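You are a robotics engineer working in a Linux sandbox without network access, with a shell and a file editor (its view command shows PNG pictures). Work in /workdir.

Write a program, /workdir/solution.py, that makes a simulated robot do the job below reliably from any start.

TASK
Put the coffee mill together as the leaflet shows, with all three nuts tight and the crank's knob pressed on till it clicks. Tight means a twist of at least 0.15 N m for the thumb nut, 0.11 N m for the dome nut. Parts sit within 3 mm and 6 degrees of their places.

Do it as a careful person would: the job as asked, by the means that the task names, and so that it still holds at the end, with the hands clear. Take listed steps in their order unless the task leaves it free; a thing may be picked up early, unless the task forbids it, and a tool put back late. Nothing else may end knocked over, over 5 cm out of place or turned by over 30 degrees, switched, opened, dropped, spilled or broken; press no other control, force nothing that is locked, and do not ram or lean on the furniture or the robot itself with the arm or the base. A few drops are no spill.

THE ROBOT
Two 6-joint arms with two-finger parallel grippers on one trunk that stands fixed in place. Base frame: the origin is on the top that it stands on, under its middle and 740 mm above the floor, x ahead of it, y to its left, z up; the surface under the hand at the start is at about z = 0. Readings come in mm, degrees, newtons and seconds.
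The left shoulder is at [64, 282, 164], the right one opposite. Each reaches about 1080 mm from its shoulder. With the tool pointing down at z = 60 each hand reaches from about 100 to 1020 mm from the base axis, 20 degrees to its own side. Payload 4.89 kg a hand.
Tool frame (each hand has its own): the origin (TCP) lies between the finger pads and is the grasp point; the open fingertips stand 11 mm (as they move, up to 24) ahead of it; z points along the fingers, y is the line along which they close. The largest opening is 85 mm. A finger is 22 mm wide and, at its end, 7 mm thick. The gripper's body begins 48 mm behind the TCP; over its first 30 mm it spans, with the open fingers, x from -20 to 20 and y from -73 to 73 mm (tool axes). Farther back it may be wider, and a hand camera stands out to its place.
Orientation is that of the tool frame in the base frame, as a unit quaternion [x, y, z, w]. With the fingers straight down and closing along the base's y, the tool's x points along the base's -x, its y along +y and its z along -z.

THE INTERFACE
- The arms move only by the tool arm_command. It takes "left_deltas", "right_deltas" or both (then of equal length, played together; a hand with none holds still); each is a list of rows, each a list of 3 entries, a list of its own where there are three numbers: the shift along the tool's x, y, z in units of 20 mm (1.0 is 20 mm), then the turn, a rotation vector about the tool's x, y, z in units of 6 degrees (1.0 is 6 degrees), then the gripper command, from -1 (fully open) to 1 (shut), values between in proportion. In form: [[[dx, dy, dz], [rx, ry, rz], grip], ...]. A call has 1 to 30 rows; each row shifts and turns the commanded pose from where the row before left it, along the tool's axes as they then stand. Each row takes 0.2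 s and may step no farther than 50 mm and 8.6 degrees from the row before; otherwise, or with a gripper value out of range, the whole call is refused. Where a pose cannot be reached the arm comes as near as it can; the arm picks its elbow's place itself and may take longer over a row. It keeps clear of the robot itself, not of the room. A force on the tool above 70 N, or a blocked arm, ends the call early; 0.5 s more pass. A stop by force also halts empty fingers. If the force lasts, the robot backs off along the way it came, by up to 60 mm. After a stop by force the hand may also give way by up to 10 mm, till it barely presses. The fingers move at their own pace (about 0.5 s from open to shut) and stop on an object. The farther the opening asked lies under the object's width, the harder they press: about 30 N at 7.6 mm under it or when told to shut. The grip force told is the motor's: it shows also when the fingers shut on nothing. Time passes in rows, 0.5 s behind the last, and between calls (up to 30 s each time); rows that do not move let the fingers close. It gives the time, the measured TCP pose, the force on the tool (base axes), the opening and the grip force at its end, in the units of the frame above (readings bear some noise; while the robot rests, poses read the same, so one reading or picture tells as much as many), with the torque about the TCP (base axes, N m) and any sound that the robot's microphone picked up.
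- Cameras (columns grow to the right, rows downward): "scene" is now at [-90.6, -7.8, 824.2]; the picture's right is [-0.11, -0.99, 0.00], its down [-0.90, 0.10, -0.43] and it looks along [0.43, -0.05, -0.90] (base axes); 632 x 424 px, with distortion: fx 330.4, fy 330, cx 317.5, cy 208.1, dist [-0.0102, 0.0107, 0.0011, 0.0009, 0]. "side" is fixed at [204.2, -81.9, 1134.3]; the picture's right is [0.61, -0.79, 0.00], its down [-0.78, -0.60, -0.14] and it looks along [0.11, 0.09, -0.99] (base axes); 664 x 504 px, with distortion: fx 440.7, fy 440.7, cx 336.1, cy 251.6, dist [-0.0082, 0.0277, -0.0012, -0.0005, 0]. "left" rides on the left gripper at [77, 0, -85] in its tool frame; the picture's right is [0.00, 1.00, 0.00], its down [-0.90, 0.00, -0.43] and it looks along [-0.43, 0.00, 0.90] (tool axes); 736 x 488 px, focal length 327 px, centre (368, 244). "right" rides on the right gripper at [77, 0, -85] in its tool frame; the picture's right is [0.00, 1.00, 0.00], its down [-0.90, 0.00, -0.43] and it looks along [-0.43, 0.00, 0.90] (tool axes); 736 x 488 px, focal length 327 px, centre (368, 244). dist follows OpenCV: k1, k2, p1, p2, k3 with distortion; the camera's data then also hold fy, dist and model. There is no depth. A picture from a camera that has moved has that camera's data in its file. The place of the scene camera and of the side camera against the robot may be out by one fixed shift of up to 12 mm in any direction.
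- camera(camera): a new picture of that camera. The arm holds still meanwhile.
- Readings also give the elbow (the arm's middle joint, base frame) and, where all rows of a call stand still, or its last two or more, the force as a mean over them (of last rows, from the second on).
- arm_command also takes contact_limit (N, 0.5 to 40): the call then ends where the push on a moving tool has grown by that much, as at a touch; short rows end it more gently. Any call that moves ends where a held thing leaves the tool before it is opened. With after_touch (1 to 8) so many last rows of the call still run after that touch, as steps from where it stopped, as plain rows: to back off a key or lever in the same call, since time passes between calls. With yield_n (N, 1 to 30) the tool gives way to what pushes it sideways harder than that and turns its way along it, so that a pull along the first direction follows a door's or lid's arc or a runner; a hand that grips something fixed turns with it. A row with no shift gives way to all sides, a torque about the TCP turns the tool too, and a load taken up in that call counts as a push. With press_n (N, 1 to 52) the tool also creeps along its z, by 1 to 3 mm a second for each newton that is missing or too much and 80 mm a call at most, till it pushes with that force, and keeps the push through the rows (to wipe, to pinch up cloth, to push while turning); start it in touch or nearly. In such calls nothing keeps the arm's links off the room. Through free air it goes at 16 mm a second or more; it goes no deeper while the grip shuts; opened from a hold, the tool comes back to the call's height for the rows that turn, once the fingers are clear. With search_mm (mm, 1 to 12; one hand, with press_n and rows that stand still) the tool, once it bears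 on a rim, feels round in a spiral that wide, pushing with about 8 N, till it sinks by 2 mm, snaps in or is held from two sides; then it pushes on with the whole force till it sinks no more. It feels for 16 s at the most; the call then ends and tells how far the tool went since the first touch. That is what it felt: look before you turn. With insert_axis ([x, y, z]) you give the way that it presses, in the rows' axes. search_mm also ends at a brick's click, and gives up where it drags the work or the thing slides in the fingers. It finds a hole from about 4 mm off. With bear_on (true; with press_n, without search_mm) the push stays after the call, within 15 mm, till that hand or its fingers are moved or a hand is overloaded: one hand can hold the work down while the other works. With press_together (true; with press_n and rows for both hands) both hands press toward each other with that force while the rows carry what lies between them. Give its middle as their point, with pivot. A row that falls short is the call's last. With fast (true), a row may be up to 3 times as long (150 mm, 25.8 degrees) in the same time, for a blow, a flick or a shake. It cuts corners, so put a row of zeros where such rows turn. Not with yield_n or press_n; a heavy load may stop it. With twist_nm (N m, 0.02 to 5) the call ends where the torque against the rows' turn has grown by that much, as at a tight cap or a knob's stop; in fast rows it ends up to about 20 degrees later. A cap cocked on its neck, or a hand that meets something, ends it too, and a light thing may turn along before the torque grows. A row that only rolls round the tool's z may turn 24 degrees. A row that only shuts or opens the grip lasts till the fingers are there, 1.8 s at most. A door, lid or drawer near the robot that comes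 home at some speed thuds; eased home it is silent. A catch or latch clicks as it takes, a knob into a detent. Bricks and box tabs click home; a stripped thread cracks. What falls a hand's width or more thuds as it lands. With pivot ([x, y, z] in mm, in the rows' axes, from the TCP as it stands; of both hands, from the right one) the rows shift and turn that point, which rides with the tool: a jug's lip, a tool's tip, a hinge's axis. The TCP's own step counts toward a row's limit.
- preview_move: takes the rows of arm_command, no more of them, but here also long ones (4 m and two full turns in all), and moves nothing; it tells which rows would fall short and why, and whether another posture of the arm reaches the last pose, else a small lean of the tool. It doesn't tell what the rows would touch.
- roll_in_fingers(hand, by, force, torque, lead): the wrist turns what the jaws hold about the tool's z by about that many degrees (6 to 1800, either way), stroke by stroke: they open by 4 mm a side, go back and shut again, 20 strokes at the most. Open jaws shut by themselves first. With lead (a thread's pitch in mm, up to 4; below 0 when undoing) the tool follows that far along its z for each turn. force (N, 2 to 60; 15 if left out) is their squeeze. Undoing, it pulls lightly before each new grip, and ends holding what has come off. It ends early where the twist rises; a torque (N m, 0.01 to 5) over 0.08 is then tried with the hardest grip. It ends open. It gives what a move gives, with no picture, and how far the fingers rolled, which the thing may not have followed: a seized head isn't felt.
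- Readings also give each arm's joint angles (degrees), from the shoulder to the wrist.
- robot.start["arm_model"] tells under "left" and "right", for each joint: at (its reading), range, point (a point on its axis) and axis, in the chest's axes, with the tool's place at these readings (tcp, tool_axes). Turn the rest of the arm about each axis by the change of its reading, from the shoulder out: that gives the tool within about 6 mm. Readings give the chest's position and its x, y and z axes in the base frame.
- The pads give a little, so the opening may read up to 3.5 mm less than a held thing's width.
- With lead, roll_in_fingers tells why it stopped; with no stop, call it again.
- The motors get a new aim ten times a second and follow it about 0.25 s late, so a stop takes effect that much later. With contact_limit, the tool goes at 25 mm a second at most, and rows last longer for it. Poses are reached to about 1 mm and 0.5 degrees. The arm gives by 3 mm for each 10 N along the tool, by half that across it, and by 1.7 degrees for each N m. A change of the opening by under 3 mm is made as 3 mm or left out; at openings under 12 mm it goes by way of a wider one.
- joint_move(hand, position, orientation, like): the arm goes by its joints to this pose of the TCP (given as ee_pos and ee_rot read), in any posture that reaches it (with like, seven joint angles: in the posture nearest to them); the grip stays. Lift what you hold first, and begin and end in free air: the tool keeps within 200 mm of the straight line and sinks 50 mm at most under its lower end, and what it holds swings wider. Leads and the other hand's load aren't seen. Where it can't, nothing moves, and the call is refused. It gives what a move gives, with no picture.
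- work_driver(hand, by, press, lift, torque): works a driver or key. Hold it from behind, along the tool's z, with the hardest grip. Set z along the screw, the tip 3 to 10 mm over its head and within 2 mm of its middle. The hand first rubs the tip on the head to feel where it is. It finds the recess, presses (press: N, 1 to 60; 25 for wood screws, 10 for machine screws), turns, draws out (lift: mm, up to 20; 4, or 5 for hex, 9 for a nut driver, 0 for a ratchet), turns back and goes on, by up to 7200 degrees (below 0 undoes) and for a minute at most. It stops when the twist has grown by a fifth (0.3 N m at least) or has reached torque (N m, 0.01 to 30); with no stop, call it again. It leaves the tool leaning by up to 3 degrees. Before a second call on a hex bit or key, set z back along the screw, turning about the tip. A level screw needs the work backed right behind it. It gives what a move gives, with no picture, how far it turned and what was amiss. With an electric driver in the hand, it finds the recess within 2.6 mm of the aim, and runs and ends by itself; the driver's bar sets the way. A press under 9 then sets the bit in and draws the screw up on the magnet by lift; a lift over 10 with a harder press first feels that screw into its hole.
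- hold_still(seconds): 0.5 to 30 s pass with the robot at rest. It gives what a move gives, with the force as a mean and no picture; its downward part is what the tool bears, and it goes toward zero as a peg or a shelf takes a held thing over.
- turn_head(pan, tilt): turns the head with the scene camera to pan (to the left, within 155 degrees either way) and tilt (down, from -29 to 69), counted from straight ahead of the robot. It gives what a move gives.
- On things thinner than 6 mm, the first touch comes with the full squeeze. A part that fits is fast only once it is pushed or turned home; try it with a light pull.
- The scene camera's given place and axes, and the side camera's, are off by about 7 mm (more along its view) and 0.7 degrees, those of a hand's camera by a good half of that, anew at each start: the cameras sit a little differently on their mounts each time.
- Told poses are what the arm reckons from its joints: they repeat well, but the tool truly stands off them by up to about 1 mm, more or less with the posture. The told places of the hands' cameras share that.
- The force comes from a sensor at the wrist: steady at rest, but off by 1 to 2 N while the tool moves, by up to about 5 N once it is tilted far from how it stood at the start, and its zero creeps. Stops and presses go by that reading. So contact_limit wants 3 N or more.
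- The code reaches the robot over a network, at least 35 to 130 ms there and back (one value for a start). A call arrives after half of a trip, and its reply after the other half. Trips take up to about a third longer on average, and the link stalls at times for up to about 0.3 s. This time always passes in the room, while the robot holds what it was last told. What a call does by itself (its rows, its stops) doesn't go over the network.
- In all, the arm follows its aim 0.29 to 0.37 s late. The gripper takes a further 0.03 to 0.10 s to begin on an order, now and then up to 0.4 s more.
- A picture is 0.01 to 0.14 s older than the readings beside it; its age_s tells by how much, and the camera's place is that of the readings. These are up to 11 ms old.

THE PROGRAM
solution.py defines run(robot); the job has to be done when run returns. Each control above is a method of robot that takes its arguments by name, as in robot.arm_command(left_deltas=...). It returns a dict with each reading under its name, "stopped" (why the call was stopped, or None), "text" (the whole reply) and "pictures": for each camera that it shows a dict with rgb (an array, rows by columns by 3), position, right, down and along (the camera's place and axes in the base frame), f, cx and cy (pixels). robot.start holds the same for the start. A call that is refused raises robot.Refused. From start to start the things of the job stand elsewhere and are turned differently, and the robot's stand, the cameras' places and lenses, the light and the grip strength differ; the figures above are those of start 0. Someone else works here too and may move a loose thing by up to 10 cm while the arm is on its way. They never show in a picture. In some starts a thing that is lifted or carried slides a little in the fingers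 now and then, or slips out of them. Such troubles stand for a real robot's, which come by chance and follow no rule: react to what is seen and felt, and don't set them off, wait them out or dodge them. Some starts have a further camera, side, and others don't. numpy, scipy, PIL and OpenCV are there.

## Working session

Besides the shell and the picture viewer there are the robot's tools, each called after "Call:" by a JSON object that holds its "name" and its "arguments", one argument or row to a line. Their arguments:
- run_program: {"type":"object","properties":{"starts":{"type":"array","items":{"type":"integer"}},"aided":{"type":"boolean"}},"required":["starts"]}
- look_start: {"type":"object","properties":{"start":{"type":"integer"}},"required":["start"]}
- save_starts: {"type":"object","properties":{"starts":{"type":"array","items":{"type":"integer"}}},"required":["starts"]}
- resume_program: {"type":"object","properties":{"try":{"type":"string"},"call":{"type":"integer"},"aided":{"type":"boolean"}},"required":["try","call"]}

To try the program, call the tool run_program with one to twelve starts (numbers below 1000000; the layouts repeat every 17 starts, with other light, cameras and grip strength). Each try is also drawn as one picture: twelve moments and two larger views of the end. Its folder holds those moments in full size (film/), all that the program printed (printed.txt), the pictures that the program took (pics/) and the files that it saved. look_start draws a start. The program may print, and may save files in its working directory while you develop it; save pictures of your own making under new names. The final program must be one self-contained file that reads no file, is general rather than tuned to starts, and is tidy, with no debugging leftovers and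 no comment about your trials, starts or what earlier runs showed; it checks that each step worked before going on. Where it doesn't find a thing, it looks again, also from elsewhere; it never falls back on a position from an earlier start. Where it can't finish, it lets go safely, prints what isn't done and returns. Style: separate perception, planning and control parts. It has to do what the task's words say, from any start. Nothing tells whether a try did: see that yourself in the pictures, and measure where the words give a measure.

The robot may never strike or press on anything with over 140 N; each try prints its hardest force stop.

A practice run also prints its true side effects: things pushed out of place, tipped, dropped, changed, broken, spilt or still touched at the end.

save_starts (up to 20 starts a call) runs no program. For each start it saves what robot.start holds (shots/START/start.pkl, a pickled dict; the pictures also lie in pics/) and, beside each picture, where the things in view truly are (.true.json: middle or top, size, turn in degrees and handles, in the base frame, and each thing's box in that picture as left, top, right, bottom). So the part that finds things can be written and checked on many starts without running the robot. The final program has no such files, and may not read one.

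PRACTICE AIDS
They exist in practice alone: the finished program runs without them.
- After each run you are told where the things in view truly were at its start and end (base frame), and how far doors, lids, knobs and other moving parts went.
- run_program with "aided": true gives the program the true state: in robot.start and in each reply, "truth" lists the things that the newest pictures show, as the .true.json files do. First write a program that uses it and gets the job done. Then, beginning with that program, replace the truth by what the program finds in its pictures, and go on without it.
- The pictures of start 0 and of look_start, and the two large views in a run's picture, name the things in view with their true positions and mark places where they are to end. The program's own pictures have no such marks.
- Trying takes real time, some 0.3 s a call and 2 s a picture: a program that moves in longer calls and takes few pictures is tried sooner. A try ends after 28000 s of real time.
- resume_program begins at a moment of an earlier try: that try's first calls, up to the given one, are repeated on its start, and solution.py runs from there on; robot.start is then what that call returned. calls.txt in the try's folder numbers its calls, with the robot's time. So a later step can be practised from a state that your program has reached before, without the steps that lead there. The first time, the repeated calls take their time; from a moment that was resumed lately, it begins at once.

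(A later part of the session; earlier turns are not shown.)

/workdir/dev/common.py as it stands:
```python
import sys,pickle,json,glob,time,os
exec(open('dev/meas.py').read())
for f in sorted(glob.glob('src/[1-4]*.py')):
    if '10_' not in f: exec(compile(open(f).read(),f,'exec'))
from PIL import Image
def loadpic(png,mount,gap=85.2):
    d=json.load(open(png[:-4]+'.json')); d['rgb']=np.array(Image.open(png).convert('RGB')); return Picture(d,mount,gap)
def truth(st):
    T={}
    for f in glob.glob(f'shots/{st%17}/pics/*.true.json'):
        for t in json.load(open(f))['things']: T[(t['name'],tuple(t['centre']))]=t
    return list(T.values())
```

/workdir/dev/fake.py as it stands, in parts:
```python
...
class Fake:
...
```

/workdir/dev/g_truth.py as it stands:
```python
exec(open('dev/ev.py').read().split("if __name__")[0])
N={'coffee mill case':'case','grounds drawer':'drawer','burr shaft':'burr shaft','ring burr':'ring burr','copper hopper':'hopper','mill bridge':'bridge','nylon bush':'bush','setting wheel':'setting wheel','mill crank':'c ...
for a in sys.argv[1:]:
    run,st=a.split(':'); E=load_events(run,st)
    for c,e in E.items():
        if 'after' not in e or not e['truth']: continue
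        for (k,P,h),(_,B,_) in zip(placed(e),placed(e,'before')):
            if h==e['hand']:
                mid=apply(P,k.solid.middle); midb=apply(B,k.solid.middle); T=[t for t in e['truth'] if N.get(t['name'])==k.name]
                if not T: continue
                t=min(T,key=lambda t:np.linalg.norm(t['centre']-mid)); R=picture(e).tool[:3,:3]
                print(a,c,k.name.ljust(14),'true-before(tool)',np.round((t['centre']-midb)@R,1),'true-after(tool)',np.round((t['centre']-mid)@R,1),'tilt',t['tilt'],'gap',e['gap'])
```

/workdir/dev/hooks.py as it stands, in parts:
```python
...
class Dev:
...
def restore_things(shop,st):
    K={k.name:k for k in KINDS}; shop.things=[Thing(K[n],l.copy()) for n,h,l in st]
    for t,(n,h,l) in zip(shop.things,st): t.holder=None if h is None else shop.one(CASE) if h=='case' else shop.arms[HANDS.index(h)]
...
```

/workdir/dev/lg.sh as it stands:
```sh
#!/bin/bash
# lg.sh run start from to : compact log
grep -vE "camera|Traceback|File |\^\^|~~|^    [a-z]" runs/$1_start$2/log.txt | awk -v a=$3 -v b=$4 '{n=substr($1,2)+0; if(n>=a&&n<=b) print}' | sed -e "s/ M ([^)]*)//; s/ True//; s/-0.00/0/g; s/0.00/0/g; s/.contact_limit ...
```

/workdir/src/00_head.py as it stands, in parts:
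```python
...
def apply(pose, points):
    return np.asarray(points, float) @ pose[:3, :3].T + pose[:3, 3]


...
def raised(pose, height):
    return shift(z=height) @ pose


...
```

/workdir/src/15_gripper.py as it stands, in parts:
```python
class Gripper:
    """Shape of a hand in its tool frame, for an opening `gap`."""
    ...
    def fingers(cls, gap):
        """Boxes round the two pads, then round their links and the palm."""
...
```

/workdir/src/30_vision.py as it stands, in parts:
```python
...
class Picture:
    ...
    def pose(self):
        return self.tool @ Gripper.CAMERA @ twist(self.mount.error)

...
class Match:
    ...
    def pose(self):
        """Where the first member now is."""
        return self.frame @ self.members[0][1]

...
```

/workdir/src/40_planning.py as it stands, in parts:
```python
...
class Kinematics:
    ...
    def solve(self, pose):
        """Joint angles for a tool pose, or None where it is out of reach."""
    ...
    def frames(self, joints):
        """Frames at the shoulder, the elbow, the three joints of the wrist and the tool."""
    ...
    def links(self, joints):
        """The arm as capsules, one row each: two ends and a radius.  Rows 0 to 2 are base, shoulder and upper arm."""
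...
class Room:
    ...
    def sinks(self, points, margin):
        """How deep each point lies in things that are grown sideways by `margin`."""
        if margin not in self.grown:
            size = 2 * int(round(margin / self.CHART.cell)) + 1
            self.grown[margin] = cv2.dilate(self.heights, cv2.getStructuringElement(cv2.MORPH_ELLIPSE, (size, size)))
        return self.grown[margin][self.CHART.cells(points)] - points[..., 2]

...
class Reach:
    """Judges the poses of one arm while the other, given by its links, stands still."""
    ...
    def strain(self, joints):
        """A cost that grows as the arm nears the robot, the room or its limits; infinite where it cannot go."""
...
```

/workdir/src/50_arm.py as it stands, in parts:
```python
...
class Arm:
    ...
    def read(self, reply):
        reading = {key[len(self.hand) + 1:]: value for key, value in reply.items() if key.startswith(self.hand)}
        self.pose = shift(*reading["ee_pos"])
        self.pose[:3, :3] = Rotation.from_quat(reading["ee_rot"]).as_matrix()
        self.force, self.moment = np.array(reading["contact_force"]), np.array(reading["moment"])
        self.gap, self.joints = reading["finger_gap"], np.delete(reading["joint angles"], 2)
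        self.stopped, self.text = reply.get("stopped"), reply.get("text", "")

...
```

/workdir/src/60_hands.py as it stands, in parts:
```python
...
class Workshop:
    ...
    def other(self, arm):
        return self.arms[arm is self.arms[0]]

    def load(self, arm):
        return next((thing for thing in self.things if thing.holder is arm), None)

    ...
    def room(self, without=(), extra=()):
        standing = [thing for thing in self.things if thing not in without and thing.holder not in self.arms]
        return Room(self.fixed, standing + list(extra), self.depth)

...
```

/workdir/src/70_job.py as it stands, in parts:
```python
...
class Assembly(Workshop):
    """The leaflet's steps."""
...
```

```bash
cd /workdir && dev/lg.sh 013 9 99 200 200; echo; dev/lg.sh 013 12 36 41 200;  dev/lg.sh 013 12 107 200 200; python3 dev/g_truth.py 013:9 013:12 | grep thumb
```

```text
[99 214s]     spot case change (-0.04 0.50 0.69 0 0 0.54) at (340.1 -60.4 0.6) sup 0.75/0.93
[99 214s]     LEAVE bridge sup 0.75/0.93 0.73/0.93 crank 117.0
[99 214s] CHECKPOINT bridge
[99 214s] TAKE thumb nut left cost 1.1 lean 0.0 touch 11.0 yaw 31>-29 from (390 207 0) to (285 -61 140) cpu 19
[100 219s] l 16  pos (388.1 207.4 68.2) F (0.1 -0.2 0.4) gap 41.6
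[101 219s]     spot thumb nut change (-0.02 0.16 -0.01 0 0 0) at (390.0 207.2 -0.0) sup 0.73/1.00
[102 222s] l 9 {cl: 8.0} pos (390.0 207.0 26.6) F (0.1 0.3 0.2) gap 41.6
[103 223s] l 1  pos (390.0 207.0 26.2) F (0.1 -0.1 0.3) gap 22.4
[104 223s]     gauge_gripped thumb nut None change (0.66 0.13 0 0 0 0) at (389.9 207.3 0.4) sup 0.69/0.65
[105 227s] l 16  pos (285.5 -61.6 194.2) F (0.3 0.2 -0.4) gap 22.4
[106 227s]     gauge_carried thumb nut False change (-0.20 -0.05 -0.12 0 0 0) at (285.5 -60.9 168.2) sup 0.87/0.67 0.87/0.65
[106 227s]     spot case change (0.19 -0.58 -0.35 0 0 -0.44) at (340.3 -61.0 0.3) sup 0.71/0.51
[107 230s] l 8  pos (285.5 -61.6 194.2) F (0.2 0.0 -0.3) gap 22.4
[108 230s]     gauge_carried thumb nut False change (-0.23 0.09 -0.12 0 0.01 0) at (285.7 -61.2 168.7) sup 0.66/0.65 0.64/0.65
[108 230s]     spot case change (-0.18 0.10 0.42 0 0 0.14) at (340.1 -60.9 0.7) sup 0.68/0.84
[109 232s] l 3 {cl: 4.0} pos (284.5 -61.4 181.3) F (-0.3 0.2 -0.3) gap 22.4
[110 232s]     gauge_carried thumb nut False change (-0.03 0.02 -0.01 0 0.01 0) at (285.0 -60.8 155.4) sup 0.67/0.65 0.69/0.65
[110 232s]     spot case change (0.02 0.13 -0.13 0 0 0.09) at (340.1 -60.8 0.6) sup 0.69/0.80
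[111 234s] l 5 {cl: 4.0} pos (284.5 -61.0 171.3) F (-0.2 -0.2 1.2) gap 22.4 | ROW 5 : touch
[111 234s]     STANDOFF thumb nut 5.8
[112 241s] l 30 {'press_n': 4, 'insert_axis': '(0 0 1.00)'} pos (284.4 -61.0 170.5) F (-0.9 1.3 2.8) gap 22.4
[113 244s] l 10 {'press_n': 4, 'insert_axis': '(0 0 1.00)'} pos (284.5 -61.0 170.3) F (-0.5 0.5 3.5) gap 22.4
[114 245s] l 2  pos (284.5 -61.0 170.3) F (0.2 -0.1 -2.5) gap 22.4
[115 246s] l 2  pos (284.7 -61.4 190.5) F (1.0 0.0 -12.6) gap 22.4
[116 246s]     gauge_carried thumb nut change (-0.84 -0.31 2.05 -0.11 -5.70 -0.06) at (284.1 -60.5 162.9) sup 0.29/0.67 0.62/0.66
[116 246s]     spot case False change (0 0 0 0 0 0) at (340.1 -60.8 0.6) sup 0.31/0.73
[116 246s]     spot case change (-11.62 2.74 0.37 0 0 -0.30) at (328.5 -58.1 0.9) sup 0.37/0.72
[116 246s] TROUBLE the thumb nut has slid in the fingers
[117 254s] l 30  pos (324.9 -175.2 177.5) F (-0.8 1.7 -7.5) gap 22.4
[118 257s] l 12  pos (330.7 -200.5 163.9) F (-0.3 1.3 -3.1) gap 21.9 | stops so far: 1, the hardest at 77 N / ROW 10 : the force on the tool passed its limit at 77 N (the readings are from after the s

[36 87s] r 9  pos (339.3 -1.1 250.1) F (0.8 -0.1 -0.2) gap 65.6
[37 87s]     spot case change (0.44 -0.50 -0.06 0 0 -0.30) at (340.4 -0.5 -0.1) sup 0.78/1.00
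[37 87s] CHECKPOINT case
[37 87s] TAKE drawer left cost 2.0 lean -20 touch 23.0 yaw 86>90 from (328 241 0) to (341 137 16) cpu 13
[38 94s] r 27  pos (420.1 -461.7 376.9) F (0.5 0.4 -0.4) gap 65.6
[38 94s] TROUBLE the right arm stopped on its way: it fell short
[38 94s] TAKE drawer left cost 2.0 lean -20 touch 23.0 yaw 86>90 from (328 241 0) to (341 137 16) cpu 13
[39 99s] l 18  pos (374.6 257.5 89.0) F (0.3 0.2 0.5) gap 25.3
[40 99s]     spot drawer change (0.90 -1.25 0.07 0 0 0.51) at (328.9 239.7 0.1) sup 0.82/0.76
[41 102s] l 12 {cl: 8.0} pos (373.8 256.4 37.2) F (0.0 0.1 0.6) gap 25.3
[107 210s]     spot case change (-0.03 -0.15 0.46 0 0 -0.08) at (340.5 -2.3 -0.4) sup 0.79/0.95
[107 210s]     LEAVE bridge sup 0.79/0.95 0.80/0.95 crank 64.0
[107 210s] CHECKPOINT bridge
[107 210s] TAKE thumb nut left cost 1.7 lean 0.0 touch 11.0 yaw -35>-75 from (197 170 0) to (285 -2 139) cpu 20
[108 214s] l 13  pos (197.1 170.5 66.9) F (-0.3 0.0 0.4) gap 41.6
[109 214s]     spot thumb nut change (0.60 0.58 -0.02 0 0 0) at (197.6 170.6 -0.0) sup 0.82/1.00
[110 217s] l 10 {cl: 8.0} pos (196.9 170.4 27.2) F (-0.2 -0.6 0.2) gap 41.6
[111 219s] l 1  pos (196.9 170.4 27.3) F (-0.1 0.0 0.0) gap 24.0
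[112 219s]     gauge_gripped thumb nut None change (1.18 0 0 0 0 0) at (197.2 170.7 0.3) sup 0.87/0.75
[113 222s] l 12  pos (285.6 -2.7 194.2) F (-0.2 -0.1 -0.7) gap 24.0
[114 222s]     gauge_carried thumb nut False change (-0.14 0.02 -0.01 0 0.02 0) at (286.7 -2.3 167.2) sup 0.75/0.77 0.75/0.75
[114 222s]     spot case change (-0.17 0.28 0.76 0 0 -0.08) at (340.3 -2.0 0.3) sup 0.68/0.82
[115 226s] l 10  pos (285.6 -2.7 194.2) F (-0.2 -0.1 -0.4) gap 24.0
[116 226s]     gauge_carried thumb nut False change (-0.17 -0.01 -0.07 0 0.01 0) at (286.4 -2.9 167.1) sup 0.66/0.75 0.63/0.76
[116 226s]     spot case change (-0.10 -0.07 -0.10 0 0 0.02) at (340.2 -2.1 0.2) sup 0.65/0.83
[117 228s] l 3 {cl: 4.0} pos (284.5 -2.1 182.2) F (0.0 -0.1 0.4) gap 24.0
[118 228s]     gauge_carried thumb nut False change (-0.02 0.03 0.01 0 0 0) at (285.6 -2.4 155.2) sup 0.66/0.77 0.65/0.76
[118 228s]     spot case change (0.18 -0.21 -0.76 0 0 0.02) at (340.4 -2.3 -0.5) sup 0.65/0.81
[119 230s] l 5 {cl: 4.0} pos (284.5 -2.0 171.7) F (0.1 0.5 0.2) gap 24.0 | ROW 5 : touch
[119 230s]     STANDOFF thumb nut 6.0
[120 237s] l 30 {'press_n': 4, 'insert_axis': '(0 0 1.00)'} pos (284.4 -2.6 171.2) F (-0.6 0.0 0.6) gap 24.0
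[121 239s] l 10 {'press_n': 4, 'insert_axis': '(0 0 1.00)'} pos (284.3 -2.4 171.0) F (-0.7 0.4 3.1) gap 24.0
[122 241s] l 2  pos (284.3 -2.4 171.0) F (-0.1 -0.3 -2.5) gap 24.0
[123 242s] l 2  pos (284.1 -2.2 191.3) F (0.9 -0.3 -12.1) gap 24.4
[124 242s]     gauge_carried thumb nut change (-1.10 -0.21 1.99 -0.15 -6.11 0) at (284.7 -1.4 162.1) sup 0.48/0.99 0.63/0.90
[124 242s]     spot case False change (0 0 0 0 0 0) at (340.4 -2.3 -0.5) sup 0.30/0.72
[124 242s]     spot case change (-5.22 3.09 -0.09 0 0 1.03) at (335.2 0.8 -0.6) sup 0.35/0.72
[124 242s] TROUBLE the thumb nut has slid in the fingers
[125 244s] l 30  pos (288.0 4.2 213.1) F (-0.4 0.1 0.1) gap 0.0 | ROW 4 : the held thing left the tool; the commanded pose is now the measured one
013:9 104 thumb nut      true-before(tool) [ 0.7 -0.2  0.4] true-after(tool) [ 0.  -0.3  0.4] tilt 0 gap 22.4
013:9 106 thumb nut      true-before(tool) [ 0.2 -0.4  0.1] true-after(tool) [ 0.4 -0.3  0.2] tilt 0 gap 22.4
013:9 108 thumb nut      true-before(tool) [-0.6  0.7  0.6] true-after(tool) [-0.4  0.6  0.7] tilt 0 gap 22.4
013:9 110 thumb nut      true-before(tool) [-0.1  1.   0.4] true-after(tool) [-0.   1.   0.5] tilt 0 gap 22.4
013:9 116 thumb nut      true-before(tool) [ 0.2 -0.2  1.9] true-after(tool) [ 0.4  0.1 -0.2] tilt 10 gap 22.4
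013:12 112 thumb nut      true-before(tool) [ 0.9 -0.7  0.3] true-after(tool) [-0.2 -0.7  0.3] tilt 0 gap 24.0
013:12 114 thumb nut      true-before(tool) [-0.7 -0.8  0.2] true-after(tool) [-0.5 -0.8  0.2] tilt 0 gap 24.0
013:12 116 thumb nut      true-before(tool) [-0.2  0.3  0. ] true-after(tool) [-0.1  0.4  0.1] tilt 0 gap 24.0
013:12 118 thumb nut      true-before(tool) [0.4 0.8 0.2] true-after(tool) [0.4 0.8 0.2] tilt 0 gap 24.0
013:12 124 thumb nut      true-before(tool) [-1.5  0.5  1.1] true-after(tool) [-1.1  0.8 -0.9] tilt 11 gap 24.4
```

```bash
cd /workdir && cat dev/fake.py dev/allfake.sh dev/ev.py; ls runs/013_start4; tail -30 runs/013_start4/log.txt | cut -c1-160 | head -40
```

```text
# kinematic stand-in for the robot: checks planning and control flow offline
import pickle,sys,time,os
exec(compile(open('/workdir/solution.py').read(),'solution.py','exec'))
import glob,json
def truth_of(st):
    T={}
    for f in glob.glob(f'/workdir/shots/{st%17}/pics/*.true.json'):
        for t in json.load(open(f))['things']: T[(t['name'],tuple(t['centre']))]=t
    T=list(T.values())
    if st==10: T.append(dict(name='setting wheel',centre=[270,-330,4],yaw=0,tilt=0))
    if st==7: [t for t in T if t['name']=='burr shaft'][0]['yaw']=2
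    if st==15: T.append(dict(name='crank knob',centre=[250,-400,15],yaw=10,tilt=80))
    return T
class Fake:
    Refused=RuntimeError
    def __init__(s,st):
        s.start=pickle.load(open(f'/workdir/shots/{st}/start.pkl','rb')); s.start['truth']=truth_of(st); s.t=0; s.width={}; s.spins=0; s.gap={h:85.2 for h in HANDS}; s.pose={}; s.kin={h:Kinematics(s.start,h) for h in HANDS}
        for h in HANDS: s.pose[h]=shift(*s.start[h+'_ee_pos']); s.pose[h][:3,:3]=Rotation.from_quat(s.start[h+'_ee_rot']).as_matrix()
    def reply(s,stopped=None):
        r=dict(time_s=s.t,stopped=stopped,text='heard: click')
        for h in HANDS:
            q=s.kin[h].solve(s.pose[h]); assert q is not None,('no ik',h,s.pose[h])
            r.update({h+'_ee_pos':s.pose[h][:3,3],h+'_ee_rot':Rotation.from_matrix(s.pose[h][:3,:3]).as_quat(),h+'_contact_force':[0,0,-3*s.t],h+'_moment':[0,0,0],h+'_finger_gap':s.gap[h],h+'_joint angles':np.insert(q,2,0)})
        return r
    def arm_command(s,**kw):
        for h in HANDS:
            rows=kw.get(h+'_deltas',[]); assert len(rows)<=30
            for d,r,g in rows:
                assert np.linalg.norm(d)*20<=50 and np.linalg.norm(r)*6<=(24 if abs(r[0])+abs(r[1])+np.linalg.norm(d)<1e-6 else 8.6) and -1<=g<=1,(d,r,g)
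                s.pose[h]=s.pose[h]@twist(np.r_[np.array(d)*20,np.array(r)*6]); s.t+=0.2/(1+('left_deltas' in kw and 'right_deltas' in kw)); s.gap[h]=(1-g)*42.5
                assert s.kin[h].solve(s.pose[h]) is not None,('no ik on way',h,s.pose[h])
                if g==1: s.gap[h]=s.width[h]
        s.t+=0.75; s.spins+='twist_nm' in kw; return s.reply('twist' if 'twist_nm' in kw and s.spins%6==0 else None)
    def roll_in_fingers(s,hand,**kw): s.t+=30; s.gap[hand]+=8; return {**s.reply(),'text':'torque asked'}
    def camera(s,camera):
        C=s.pose[camera]@Gripper.CAMERA; s.t+=0.65
        return dict(pictures={camera:dict(rgb=np.zeros((488,736,3),np.uint8),f=327.2,cx=368,cy=244,position=C[:3,3],right=C[:3,0],down=C[:3,1],along=C[:3,2])})
def fake_run(st):
    r=Fake(st); Dev.calls=0; Dev.events=[]; open('log.txt','a').write(f'=========== {st}\n')
    def grip(s,arm,thing,grasp,h): r.width[arm.hand]=grasp.width; return _grip(s,arm,thing,grasp,h)
    Workshop.grip=grip; t0=time.time(); print(st,end=' '); run(r); print('   cpu',round(time.time()-t0))
_grip=Workshop.grip; FAKE=True
Workshop.spot=lambda s,*a,**k:True; Workshop.gauge_carried=lambda s,*a,**k:None; Workshop.gauge_gripped=lambda s,*a,**k:None
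def _rate(m): m.support=m.share=0.7; return m
Match.scan=lambda m,*a,**k:m; Match.refine=lambda m,*a,**k:m; Match.rate=_rate
square_angle=lambda pose,*a:float(int(pose[0,3]*77)%90-45)
_st=Assembly.standoff; Assembly.standoff=lambda s,*a:_st(s,*a)+6
calibrate_on_fingers=lambda p:None; calibrate_on_solid=lambda p,s,pose,o:pose
checkpoint=lambda *a:None
if __name__=='__main__':
    D='/tmp/fk'+os.environ.get('K',''); os.makedirs(D,exist_ok=True); os.chdir(D); open('log.txt','w')
    for st in (map(int,sys.argv[1:]) if sys.argv[1:] else range(17)): fake_run(st)
#!/bin/bash
cd /workdir; export OMP_NUM_THREADS=1
K=2 timeout 560 python3 dev/fake.py 9 10 11 12 13 14 15 16 > /tmp/o2.txt 2>&1 &
timeout 560 python3 dev/fake.py 0 1 2 3 4 5 6 7 8 | paste - -; wait; cat /tmp/o2.txt | paste - -
# ev.py run start call[:kinds] ... -> v/e.png ; overlays of the program's belief after each look
exec(open('dev/common.py').read())
K={k.name:k for k in KINDS}
def load_events(run,st):
    D=f'runs/{run}_start{st}'; ev=pickle.load(open(D+'/events.pkl','rb'))
    files=sorted(f for f in glob.glob(D+'/pics/*.png') if not os.path.basename(f).startswith('000') and ('left' in f or 'right' in f))
    files=files[-len(ev):]
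    for e,f in zip(ev,files): e['file']=f
    return {e['call']:e for e in ev}
def picture(e):
    m=Mount(); m.error=e['mount']; return loadpic(e['file'],m,e['gap'])
def placed(e,which='after'):
    st=e[which]; p=picture(e); tools=dict(zip(HANDS,e['tools'])); tools[e['hand']]=p.tool
    cs=[(h,l) for n,h,l in st if n=='case']; case=None if not cs else cs[0][1] if cs[0][0] is None else tools[cs[0][0]]@cs[0][1]
    return [(K[n],l if h is None else (case if h=='case' else tools[h])@l,h) for n,h,l in st]
def draw(p,items,scale=2,crop=None,color=(0,255,0),every=2):
    im=cv2.resize(p.rgb,None,fx=scale,fy=scale,interpolation=cv2.INTER_CUBIC)[...,::-1].copy()
    for k,(S,P) in enumerate(items):
        s=Sighting(p,S,P,items[:k]+items[k+1:])
        if len(s.points):
            for u in ((p.pixels(apply(P,s.points))+0.5)*scale-0.5)[::every]: cv2.circle(im,(int(round(u[0])),int(round(u[1]))),1,color,-1)
    if crop: x,y,w,h=[int(c*scale) for c in crop]; im=im[y:y+h,x:x+w]
    return im
if __name__=='__main__':
    ims=[]; crop=eval(os.environ.get('CROP','None')); W,H=(736,488) if crop is None else (int(crop[2]*600/crop[3]),600) if len(sys.argv)<5 else (int(crop[2]*450/crop[3]),450)
    for a in sys.argv[1:]:
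        run,st,c=a.split(':')[:3]; e=load_events(run,st)[int(c)]; p=picture(e)
        im=draw(p,[] if a.endswith(':n') else [(k.solid,P) for k,P,h in placed(e,'before' if a.endswith(':b') else 'after')],3 if crop else 2,crop)
        cv2.putText(im,a,(10,40),0,1.2,(0,255,255),2); ims.append(im)
    sheet(ims,min(len(ims),int(os.environ.get('COLS',2))),W,H,'v/e.png')
calls.txt
ck_cal.pkl
ck_case.pkl
ck_drawer.pkl
ck_shaft.pkl
events.pkl
film
film.png
log.txt
pics
printed.txt
solution.py
         ~~~~^^
  File "solution.py", line 1619, in fit
    arm, place = self.bring(thing, seat, costs)
                 ~~~~~~~~~~^^^^^^^^^^^^^^^^^^^^
  File "solution.py", line 1574, in bring
    self.travel(plan.arm, raised(plan.goal, seat.looks[0]) @ inverse(thing.local))
    ~~~~~~~~~~~^^^^^^^^^^^^^^^^^^^^^^^^^^^^^^^^^^^^^^^^^^^^^^^^^^^^^^^^^^^^^^^^^^^
  File "solution.py", line 1209, in travel
    raise StepFailed(f"the {arm.hand} arm has no clear way to {pose[:3, 3].round()}")
<run_path>.StepFailed: the right arm has no clear way to [233. -92. 220.]

During handling of the above exception, another exception occurred:

Traceback (most recent call last):
  File "solution.py", line 1893, in run
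    truth_recover(shop,e)
    ~~~~~~~~~~~~~^^^^^^^^
  File "solution.py", line 1879, in truth_recover
    if shop.load(arm): shop.put_away(arm)
                       ~~~~~~~~~~~~~^^^^^
  File "solution.py", line 1355, in put_away
    return self.set_down(arm, min(holds, key=lambda hold: hold[0])[2])
           ~~~~~~~~~~~~~^^^^^^^^^^^^^^^^^^^^^^^^^^^^^^^^^^^^^^^^^^^^^^
  File "solution.py", line 1335, in set_down
    self.travel(arm, raised(goal, 25) @ inverse(thing.local))
    ~~~~~~~~~~~^^^^^^^^^^^^^^^^^^^^^^^^^^^^^^^^^^^^^^^^^^^^^^
  File "solution.py", line 1209, in travel
    raise StepFailed(f"the {arm.hand} arm has no clear way to {pose[:3, 3].round()}")
<run_path>.StepFailed: the right arm has no clear way to [ 341. -325.   55.]
```

```bash
cd /workdir && cat > /tmp/r4.py <<'EOF'
import sys; sys.argv=['x']; __name__='m'
exec(open('/workdir/dev/fake.py').read())
os.chdir('/tmp')
ev=pickle.load(open('/workdir/runs/013_start4/events.pkl','rb')); e=ev[-1]
ck=pickle.load(open('/workdir/runs/013_start4/ck_shaft.pkl','rb'))
shop=Dev.shop=Assembly(Fake(4)); restore_things(shop,e['after']); shop.fixed=cv2.imdecode(ck['fixed'],-1).astype(np.float32); shop.depth=ck['depth']
for a,t in zip(shop.arms,e['tools']): a.pose=a.aim=t; a.joints=a.kinematics.solve(t)
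arm=shop.arms[1]; other=shop.arms[0]; load=shop.load(arm); print(shop.depth, arm.joints, other.pose[:3,3])
skin=np.vstack([Gripper.skin(52)[::2],apply(load.local, load.kind.solid.skin[::len(load.kind.solid.skin) // 300])])
R=Reach(arm.kinematics, other.kinematics.links(other.joints), shop.room())
for h in range(30,441,40):
    P=raised(arm.aim,h-arm.aim[2,3]); q=arm.kinematics.solve(P)
    if q is None: print(h,None); continue
    pts=apply(R.kinematics.frames(q)[5],skin); print(h,q.round(),R.room.sinks(pts,20).max(),pts[:,0].max(),R.strain(q))
EOF
python3 /tmp/r4.py
```

```text
610 [-15.44349409  17.53688717 121.12996983 127.36999586 108.01678497
 -56.19134041] [419.8 459.4 379.8]
30 [-15.  17. 121. 127. 108. -56.] -0.41408406999596536 582.9816353154312 0.0
70 [-15.  13. 119. 121. 108. -56.] -40.41408406999603 582.981635315431 0.0
110 [-15.   9. 116. 114. 108. -56.] -80.414084069996 582.981635315431 0.0
150 [-15.   6. 113. 108. 108. -56.] -120.41408406999585 582.981635315431 0.0
190 [-15.   4. 109. 102. 108. -56.] -160.41408406999602 582.981635315431 0.0
230 [-15.   2. 105.  96. 108. -56.] -200.41408406999597 582.981635315431 0.0
270 [-15.   0. 101.  90. 108. -56.] -240.414084069996 582.9816353154312 0.0
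310 [-15.  -0.  95.  84. 108. -56.] -280.4140840699961 582.9816353154312 0.0
350 [-15.  -1.  90.  78. 108. -56.] -320.41408406999585 582.981635315431 0.0
390 [-15.  -0.  84.  72. 108. -56.] -360.41408406999597 582.981635315431 0.0
430 [-15.   1.  77.  66. 108. -56.] -400.41408406999597 582.981635315431 0.0
```

```bash
cd /workdir && python3 - <<'EOF'
import pickle
ev=pickle.load(open('runs/013_start1/events.pkl','rb'))
for e in ev:
    if e['call'] in (206,231,236,254,260,264,285,316,319,321,323,325,329,332,334):
        print(e['call'],[(t['name'].split()[-1],t['centre'][2],t['size'][2],t['tilt']) for t in e['truth'] if t['name'] in ('mill crank','dome nut','crank knob','burr shaft','setting wheel','coffee mill case')])
for t in ev[-1]['truth']: print(t)
EOF
cat runs/013_start1/printed.txt | tail -30 | cut -c1-400
```

```text
206 [('case', 74.0, 148.0, 0), ('shaft', 120.0, 117.0, 0), ('wheel', 152.0, 8.0, 0), ('crank', 13.0, 26.0, 0), ('nut', 10.0, 20.0, 0), ('knob', 15.0, 42.0, 80)]
231 [('case', 74.0, 148.0, 0), ('shaft', 120.0, 117.0, 0), ('wheel', 152.0, 8.0, 0), ('crank', 196.0, 26.0, 0), ('nut', 10.0, 20.0, 0), ('knob', 15.0, 42.0, 80)]
236 [('case', 74.0, 148.0, 0), ('shaft', 120.0, 117.0, 0), ('wheel', 152.0, 8.0, 0), ('crank', 167.0, 26.0, 6), ('nut', 10.0, 20.0, 0), ('knob', 15.0, 42.0, 80)]
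254 [('case', 74.0, 148.0, 0), ('shaft', 120.0, 117.0, 0), ('wheel', 152.0, 8.0, 0), ('crank', 167.0, 26.0, 7), ('nut', 194.0, 20.0, 0), ('knob', 15.0, 42.0, 80)]
260 [('case', 74.0, 148.0, 0), ('shaft', 135.0, 117.0, 3), ('wheel', 152.0, 8.0, 0), ('crank', 176.0, 26.0, 16), ('nut', 200.0, 20.0, 3), ('knob', 15.0, 42.0, 80)]
264 [('case', 74.0, 148.0, 0), ('shaft', 121.0, 117.0, 0), ('wheel', 152.0, 8.0, 0), ('crank', 168.0, 26.0, 7), ('nut', 196.0, 20.0, 2), ('knob', 15.0, 42.0, 80)]
285 [('case', 74.0, 148.0, 0), ('shaft', 121.0, 117.0, 1), ('wheel', 152.0, 8.0, 0), ('crank', 170.0, 26.0, 2), ('nut', 180.0, 20.0, 1), ('knob', 15.0, 42.0, 80)]
316 [('case', 74.0, 148.0, 0), ('shaft', 121.0, 117.0, 1), ('wheel', 152.0, 8.0, 0), ('crank', 170.0, 26.0, 2), ('nut', 180.0, 20.0, 1), ('knob', 210.0, 42.0, 0)]
319 [('case', 74.0, 148.0, 0), ('shaft', 121.0, 117.0, 1), ('wheel', 152.0, 8.0, 0), ('crank', 170.0, 26.0, 2), ('nut', 180.0, 20.0, 1), ('knob', 187.0, 42.0, 0)]
321 [('case', 74.0, 148.0, 0), ('shaft', 121.0, 117.0, 1), ('wheel', 152.0, 8.0, 0), ('crank', 169.0, 26.0, 2), ('nut', 180.0, 20.0, 1), ('knob', 186.0, 42.0, 1)]
323 [('case', 74.0, 148.0, 0), ('shaft', 121.0, 117.0, 1), ('wheel', 152.0, 8.0, 0), ('crank', 169.0, 26.0, 3), ('nut', 180.0, 20.0, 1), ('knob', 186.0, 42.0, 2)]
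325 [('case', 74.0, 148.0, 0), ('shaft', 121.0, 117.0, 1), ('wheel', 152.0, 8.0, 0), ('crank', 169.0, 26.0, 3), ('nut', 180.0, 20.0, 1), ('knob', 185.0, 42.0, 3)]
329 [('case', 74.0, 148.0, 0), ('shaft', 121.0, 117.0, 1), ('wheel', 152.0, 8.0, 0), ('crank', 169.0, 26.0, 3), ('nut', 180.0, 20.0, 1), ('knob', 185.0, 42.0, 3)]
332 [('case', 74.0, 148.0, 0), ('shaft', 121.0, 117.0, 1), ('wheel', 152.0, 8.0, 0), ('crank', 170.0, 26.0, 2), ('nut', 180.0, 20.0, 1), ('knob', 186.0, 42.0, 2)]
334 [('case', 74.0, 148.0, 0), ('shaft', 121.0, 117.0, 1), ('wheel', 152.0, 8.0, 0), ('crank', 170.0, 26.0, 2), ('nut', 180.0, 20.0, 1), ('knob', 186.0, 42.0, 2)]
{'name': 'coffee mill case', 'centre': [335.0, -71.0, 74.0], 'size': [132.0, 132.0, 148.0], 'yaw': -98.0, 'tilt': 0, 'foot_top_z': [0.0, 148.0]}
{'name': 'grounds drawer', 'centre': [316.0, -68.0, 37.0], 'size': [104.0, 132.0, 45.0], 'yaw': -98.0, 'tilt': 0, 'foot_top_z': [14.0, 59.0]}
{'name': 'burr shaft', 'centre': [335.0, -71.0, 121.0], 'size': [34.0, 34.0, 117.0], 'yaw': -3.0, 'tilt': 1, 'foot_top_z': [62.0, 179.0]}
{'name': 'ring burr', 'centre': [335.0, -70.0, 90.0], 'size': [54.0, 54.0, 20.0], 'yaw': -31.0, 'tilt': 0, 'foot_top_z': [80.0, 100.0]}
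{'name': 'copper hopper', 'centre': [335.0, -71.0, 107.0], 'size': [94.0, 92.0, 40.0], 'yaw': -48.0, 'tilt': 0, 'foot_top_z': [87.0, 127.0]}
{'name': 'mill bridge', 'centre': [335.0, -71.0, 134.0], 'size': [134.0, 24.0, 9.0], 'yaw': -97.0, 'tilt': 0, 'foot_top_z': [130.0, 139.0]}
{'name': 'nylon bush', 'centre': [335.0, -71.0, 143.0], 'size': [24.0, 24.0, 9.0], 'yaw': 38.0, 'tilt': 0, 'foot_top_z': [139.0, 148.0]}
{'name': 'setting wheel', 'centre': [336.0, -71.0, 152.0], 'size': [42.0, 40.0, 8.0], 'yaw': 161.0, 'tilt': 0, 'foot_top_z': [148.0, 156.0]}
{'name': 'mill crank', 'centre': [377.0, -77.0, 170.0], 'size': [107.0, 24.0, 26.0], 'yaw': -8.0, 'tilt': 2, 'foot_top_z': [155.0, 185.0]}
{'name': 'thumb nut', 'centre': [327.0, -125.0, 146.0], 'size': [24.0, 24.0, 14.0], 'yaw': 163.0, 'tilt': 0, 'foot_top_z': [139.0, 153.0]}
{'name': 'thumb nut', 'centre': [342.0, -16.0, 146.0], 'size': [24.0, 24.0, 14.0], 'yaw': -49.0, 'tilt': 0, 'foot_top_z': [139.0, 153.0]}
{'name': 'dome nut', 'centre': [336.0, -71.0, 180.0], 'size': [26.0, 26.0, 20.0], 'yaw': 146.0, 'tilt': 1, 'foot_top_z': [170.0, 191.0]}
{'name': 'crank knob', 'centre': [421.0, -82.0, 186.0], 'size': [32.0, 32.0, 42.0], 'yaw': -55.0, 'tilt': 2, 'foot_top_z': [165.0, 208.0]}
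{'name': 'mill leaflet', 'centre': [623.0, -26.0, 133.0], 'size': [420.0, 193.0, 265.0], 'yaw': -88.0, 'tilt': 0, 'foot_top_z': [0.0, 265.0]}
{'name': 'spacer sleeve', 'centre': [445.0, 485.0, 22.0], 'size': [26.0, 26.0, 44.0], 'yaw': 90.0, 'tilt': 0, 'foot_top_z': [0.0, 44.0]}
{'name': 'espresso coffee pod', 'centre': [345.0, 433.0, 22.0], 'size': [49.0, 48.0, 44.0], 'yaw': -64.0, 'tilt': 0, 'foot_top_z': [0.0, 44.0]}
nut1 the thumb nut is no longer in its place
nut1 the thumb nut slipped out of the fingers
turn the left arm stopped on its way: it fell short
ok 858.4
```

View /workdir/runs/013_start1/film.png

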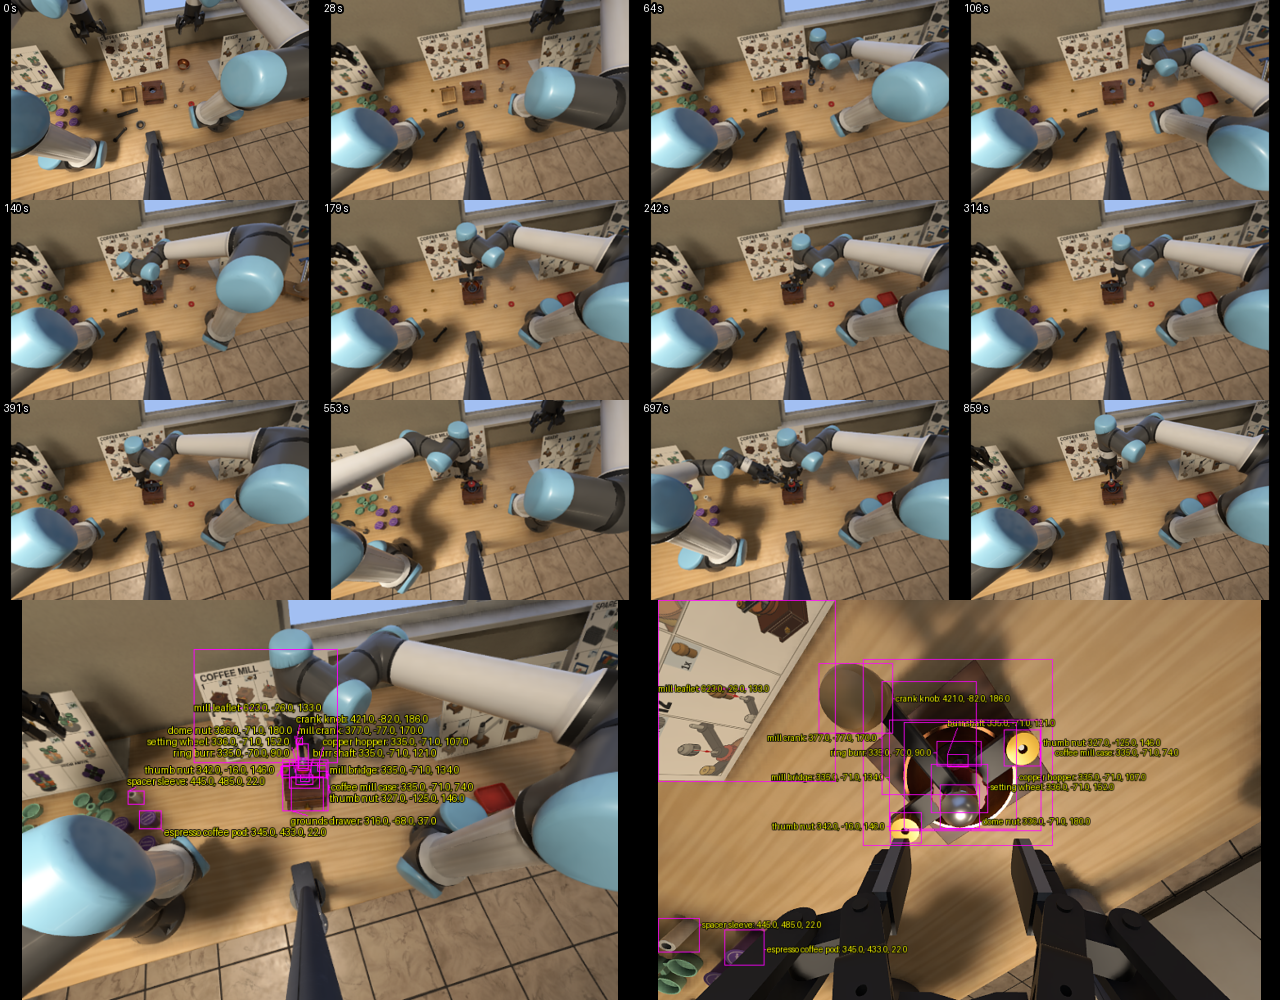

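```bash
cd /workdir
cat dev/exp2.py; sed -n 1,200p dev/meas.py | grep -n "def \|exec"; python3 - <<'EOF'
import pickle,cv2,numpy as np
rows=[]
for st in (0,2,3,6):
    S=pickle.load(open(f'runs/008_start{st}/shots.pkl','rb'))
    if st==0: print(type(S),len(S),S[0].keys() if isinstance(S[0],dict) else [type(x) for x in S[0]])
EOF
```

```text
def both(robot,L,R,pl,pr):
    a,b=between(L.aim,pl,48,8.3),between(R.aim,pr,48,8.3)
    n=max(len(a),len(b)); a+=[pl]*(n-len(a)); b+=[pr]*(n-len(b))
    kw={}
    for arm,path in ((L,a),(R,b)):
        rows=[]
        for p in path:
            t=untwist(inverse(arm.aim)@p); arm.aim=p; rows.append([list(t[:3]/20),list(t[3:]/6),-1.0])
        kw[arm.hand+'_deltas']=rows
    r=robot.arm_command(**kw); L.note(r); R.note(r)
    for arm in (L,R):
        e=untwist(inverse(arm.aim)@arm.pose)
        if np.linalg.norm(e[:3])>2: print('SHORT',arm.hand,e.round(1),r['text'][-400:]); arm.aim=arm.pose.copy()
def run(robot):
    t0=time.time(); print('T0',time.strftime('%H:%M:%S'))
    L,R=Arm(robot,'left'),Arm(robot,'right')
    for (l,r) in ((([470,330,330],0,-8),([470,-330,330],0,-8)),
                  (([330,300,330],0,-25),([330,-300,330],0,-25)),
                  (([300,30,330],-20,-22),([400,-400,330],-20,-15)),
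                  (([420,330,330],20,-15),([450,-30,330],20,-10))):
        both(robot,L,R,tool_pose(*l),tool_pose(*r)); L.shot('survey'); R.shot('survey')
    pickle.dump(L.shots+R.shots,open('shots.pkl','wb'))
    print('T1',time.strftime('%H:%M:%S'))
3:for f in ('src/00_head.py','src/10_solids.py'): exec(open(f).read())
5:def campose(p):
8:def proj(C,P,f=327.2,c=(367.5,243.5)):
10:def ray(C,uv,f=327.2,c=(367.5,243.5)):
12:def overlay(rgb,C,items,scale=3,crop=None,rot=True):
21:def sheet(ims,cols,w,h,out):
28:def matches(img,C,P,T,R):
40:def smooth(rgb): return cv2.GaussianBlur(rgb.astype(np.float32),(0,0),0.7)
41:def raw(S,eye):
44:def fingermask(uv):
47:def bundle(build,params,free,views,pose,mounts,radii=(12,8,6,4,3,2,2,1.5),pose_free=(0,1,5),mount_free=True,perview=0.0,verbose=True):
64:        def unpack(x):
73:        def res(x,full=False):
<class 'list'> 8 dict_keys(['tag', 'pic', 'tool', 'gap', 'hand'])
```

```bash
cd /workdir && python3 - <<'EOF'
import pickle,cv2,numpy as np
ims=[]
for st in (0,2,3,6):
    S=pickle.load(open(f'runs/008_start{st}/shots.pkl','rb'))
    row=[cv2.resize(np.asarray(S[k]['pic']['rgb'],np.uint8),(490,325),interpolation=cv2.INTER_AREA) for k in (1,2,7,5)]
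    ims.append(np.hstack(row))
cv2.imwrite('v/a.png',np.vstack(ims)[...,::-1])
ims=[cv2.resize(cv2.imread(f'shots/{s}/pics/000_scene.png'),(474,318),interpolation=cv2.INTER_AREA) for s in range(16)]
cv2.imwrite('v/b.png',np.vstack([np.hstack(ims[4*r:4*r+4]) for r in range(4)]))
EOF
```

```text
(no output)
```

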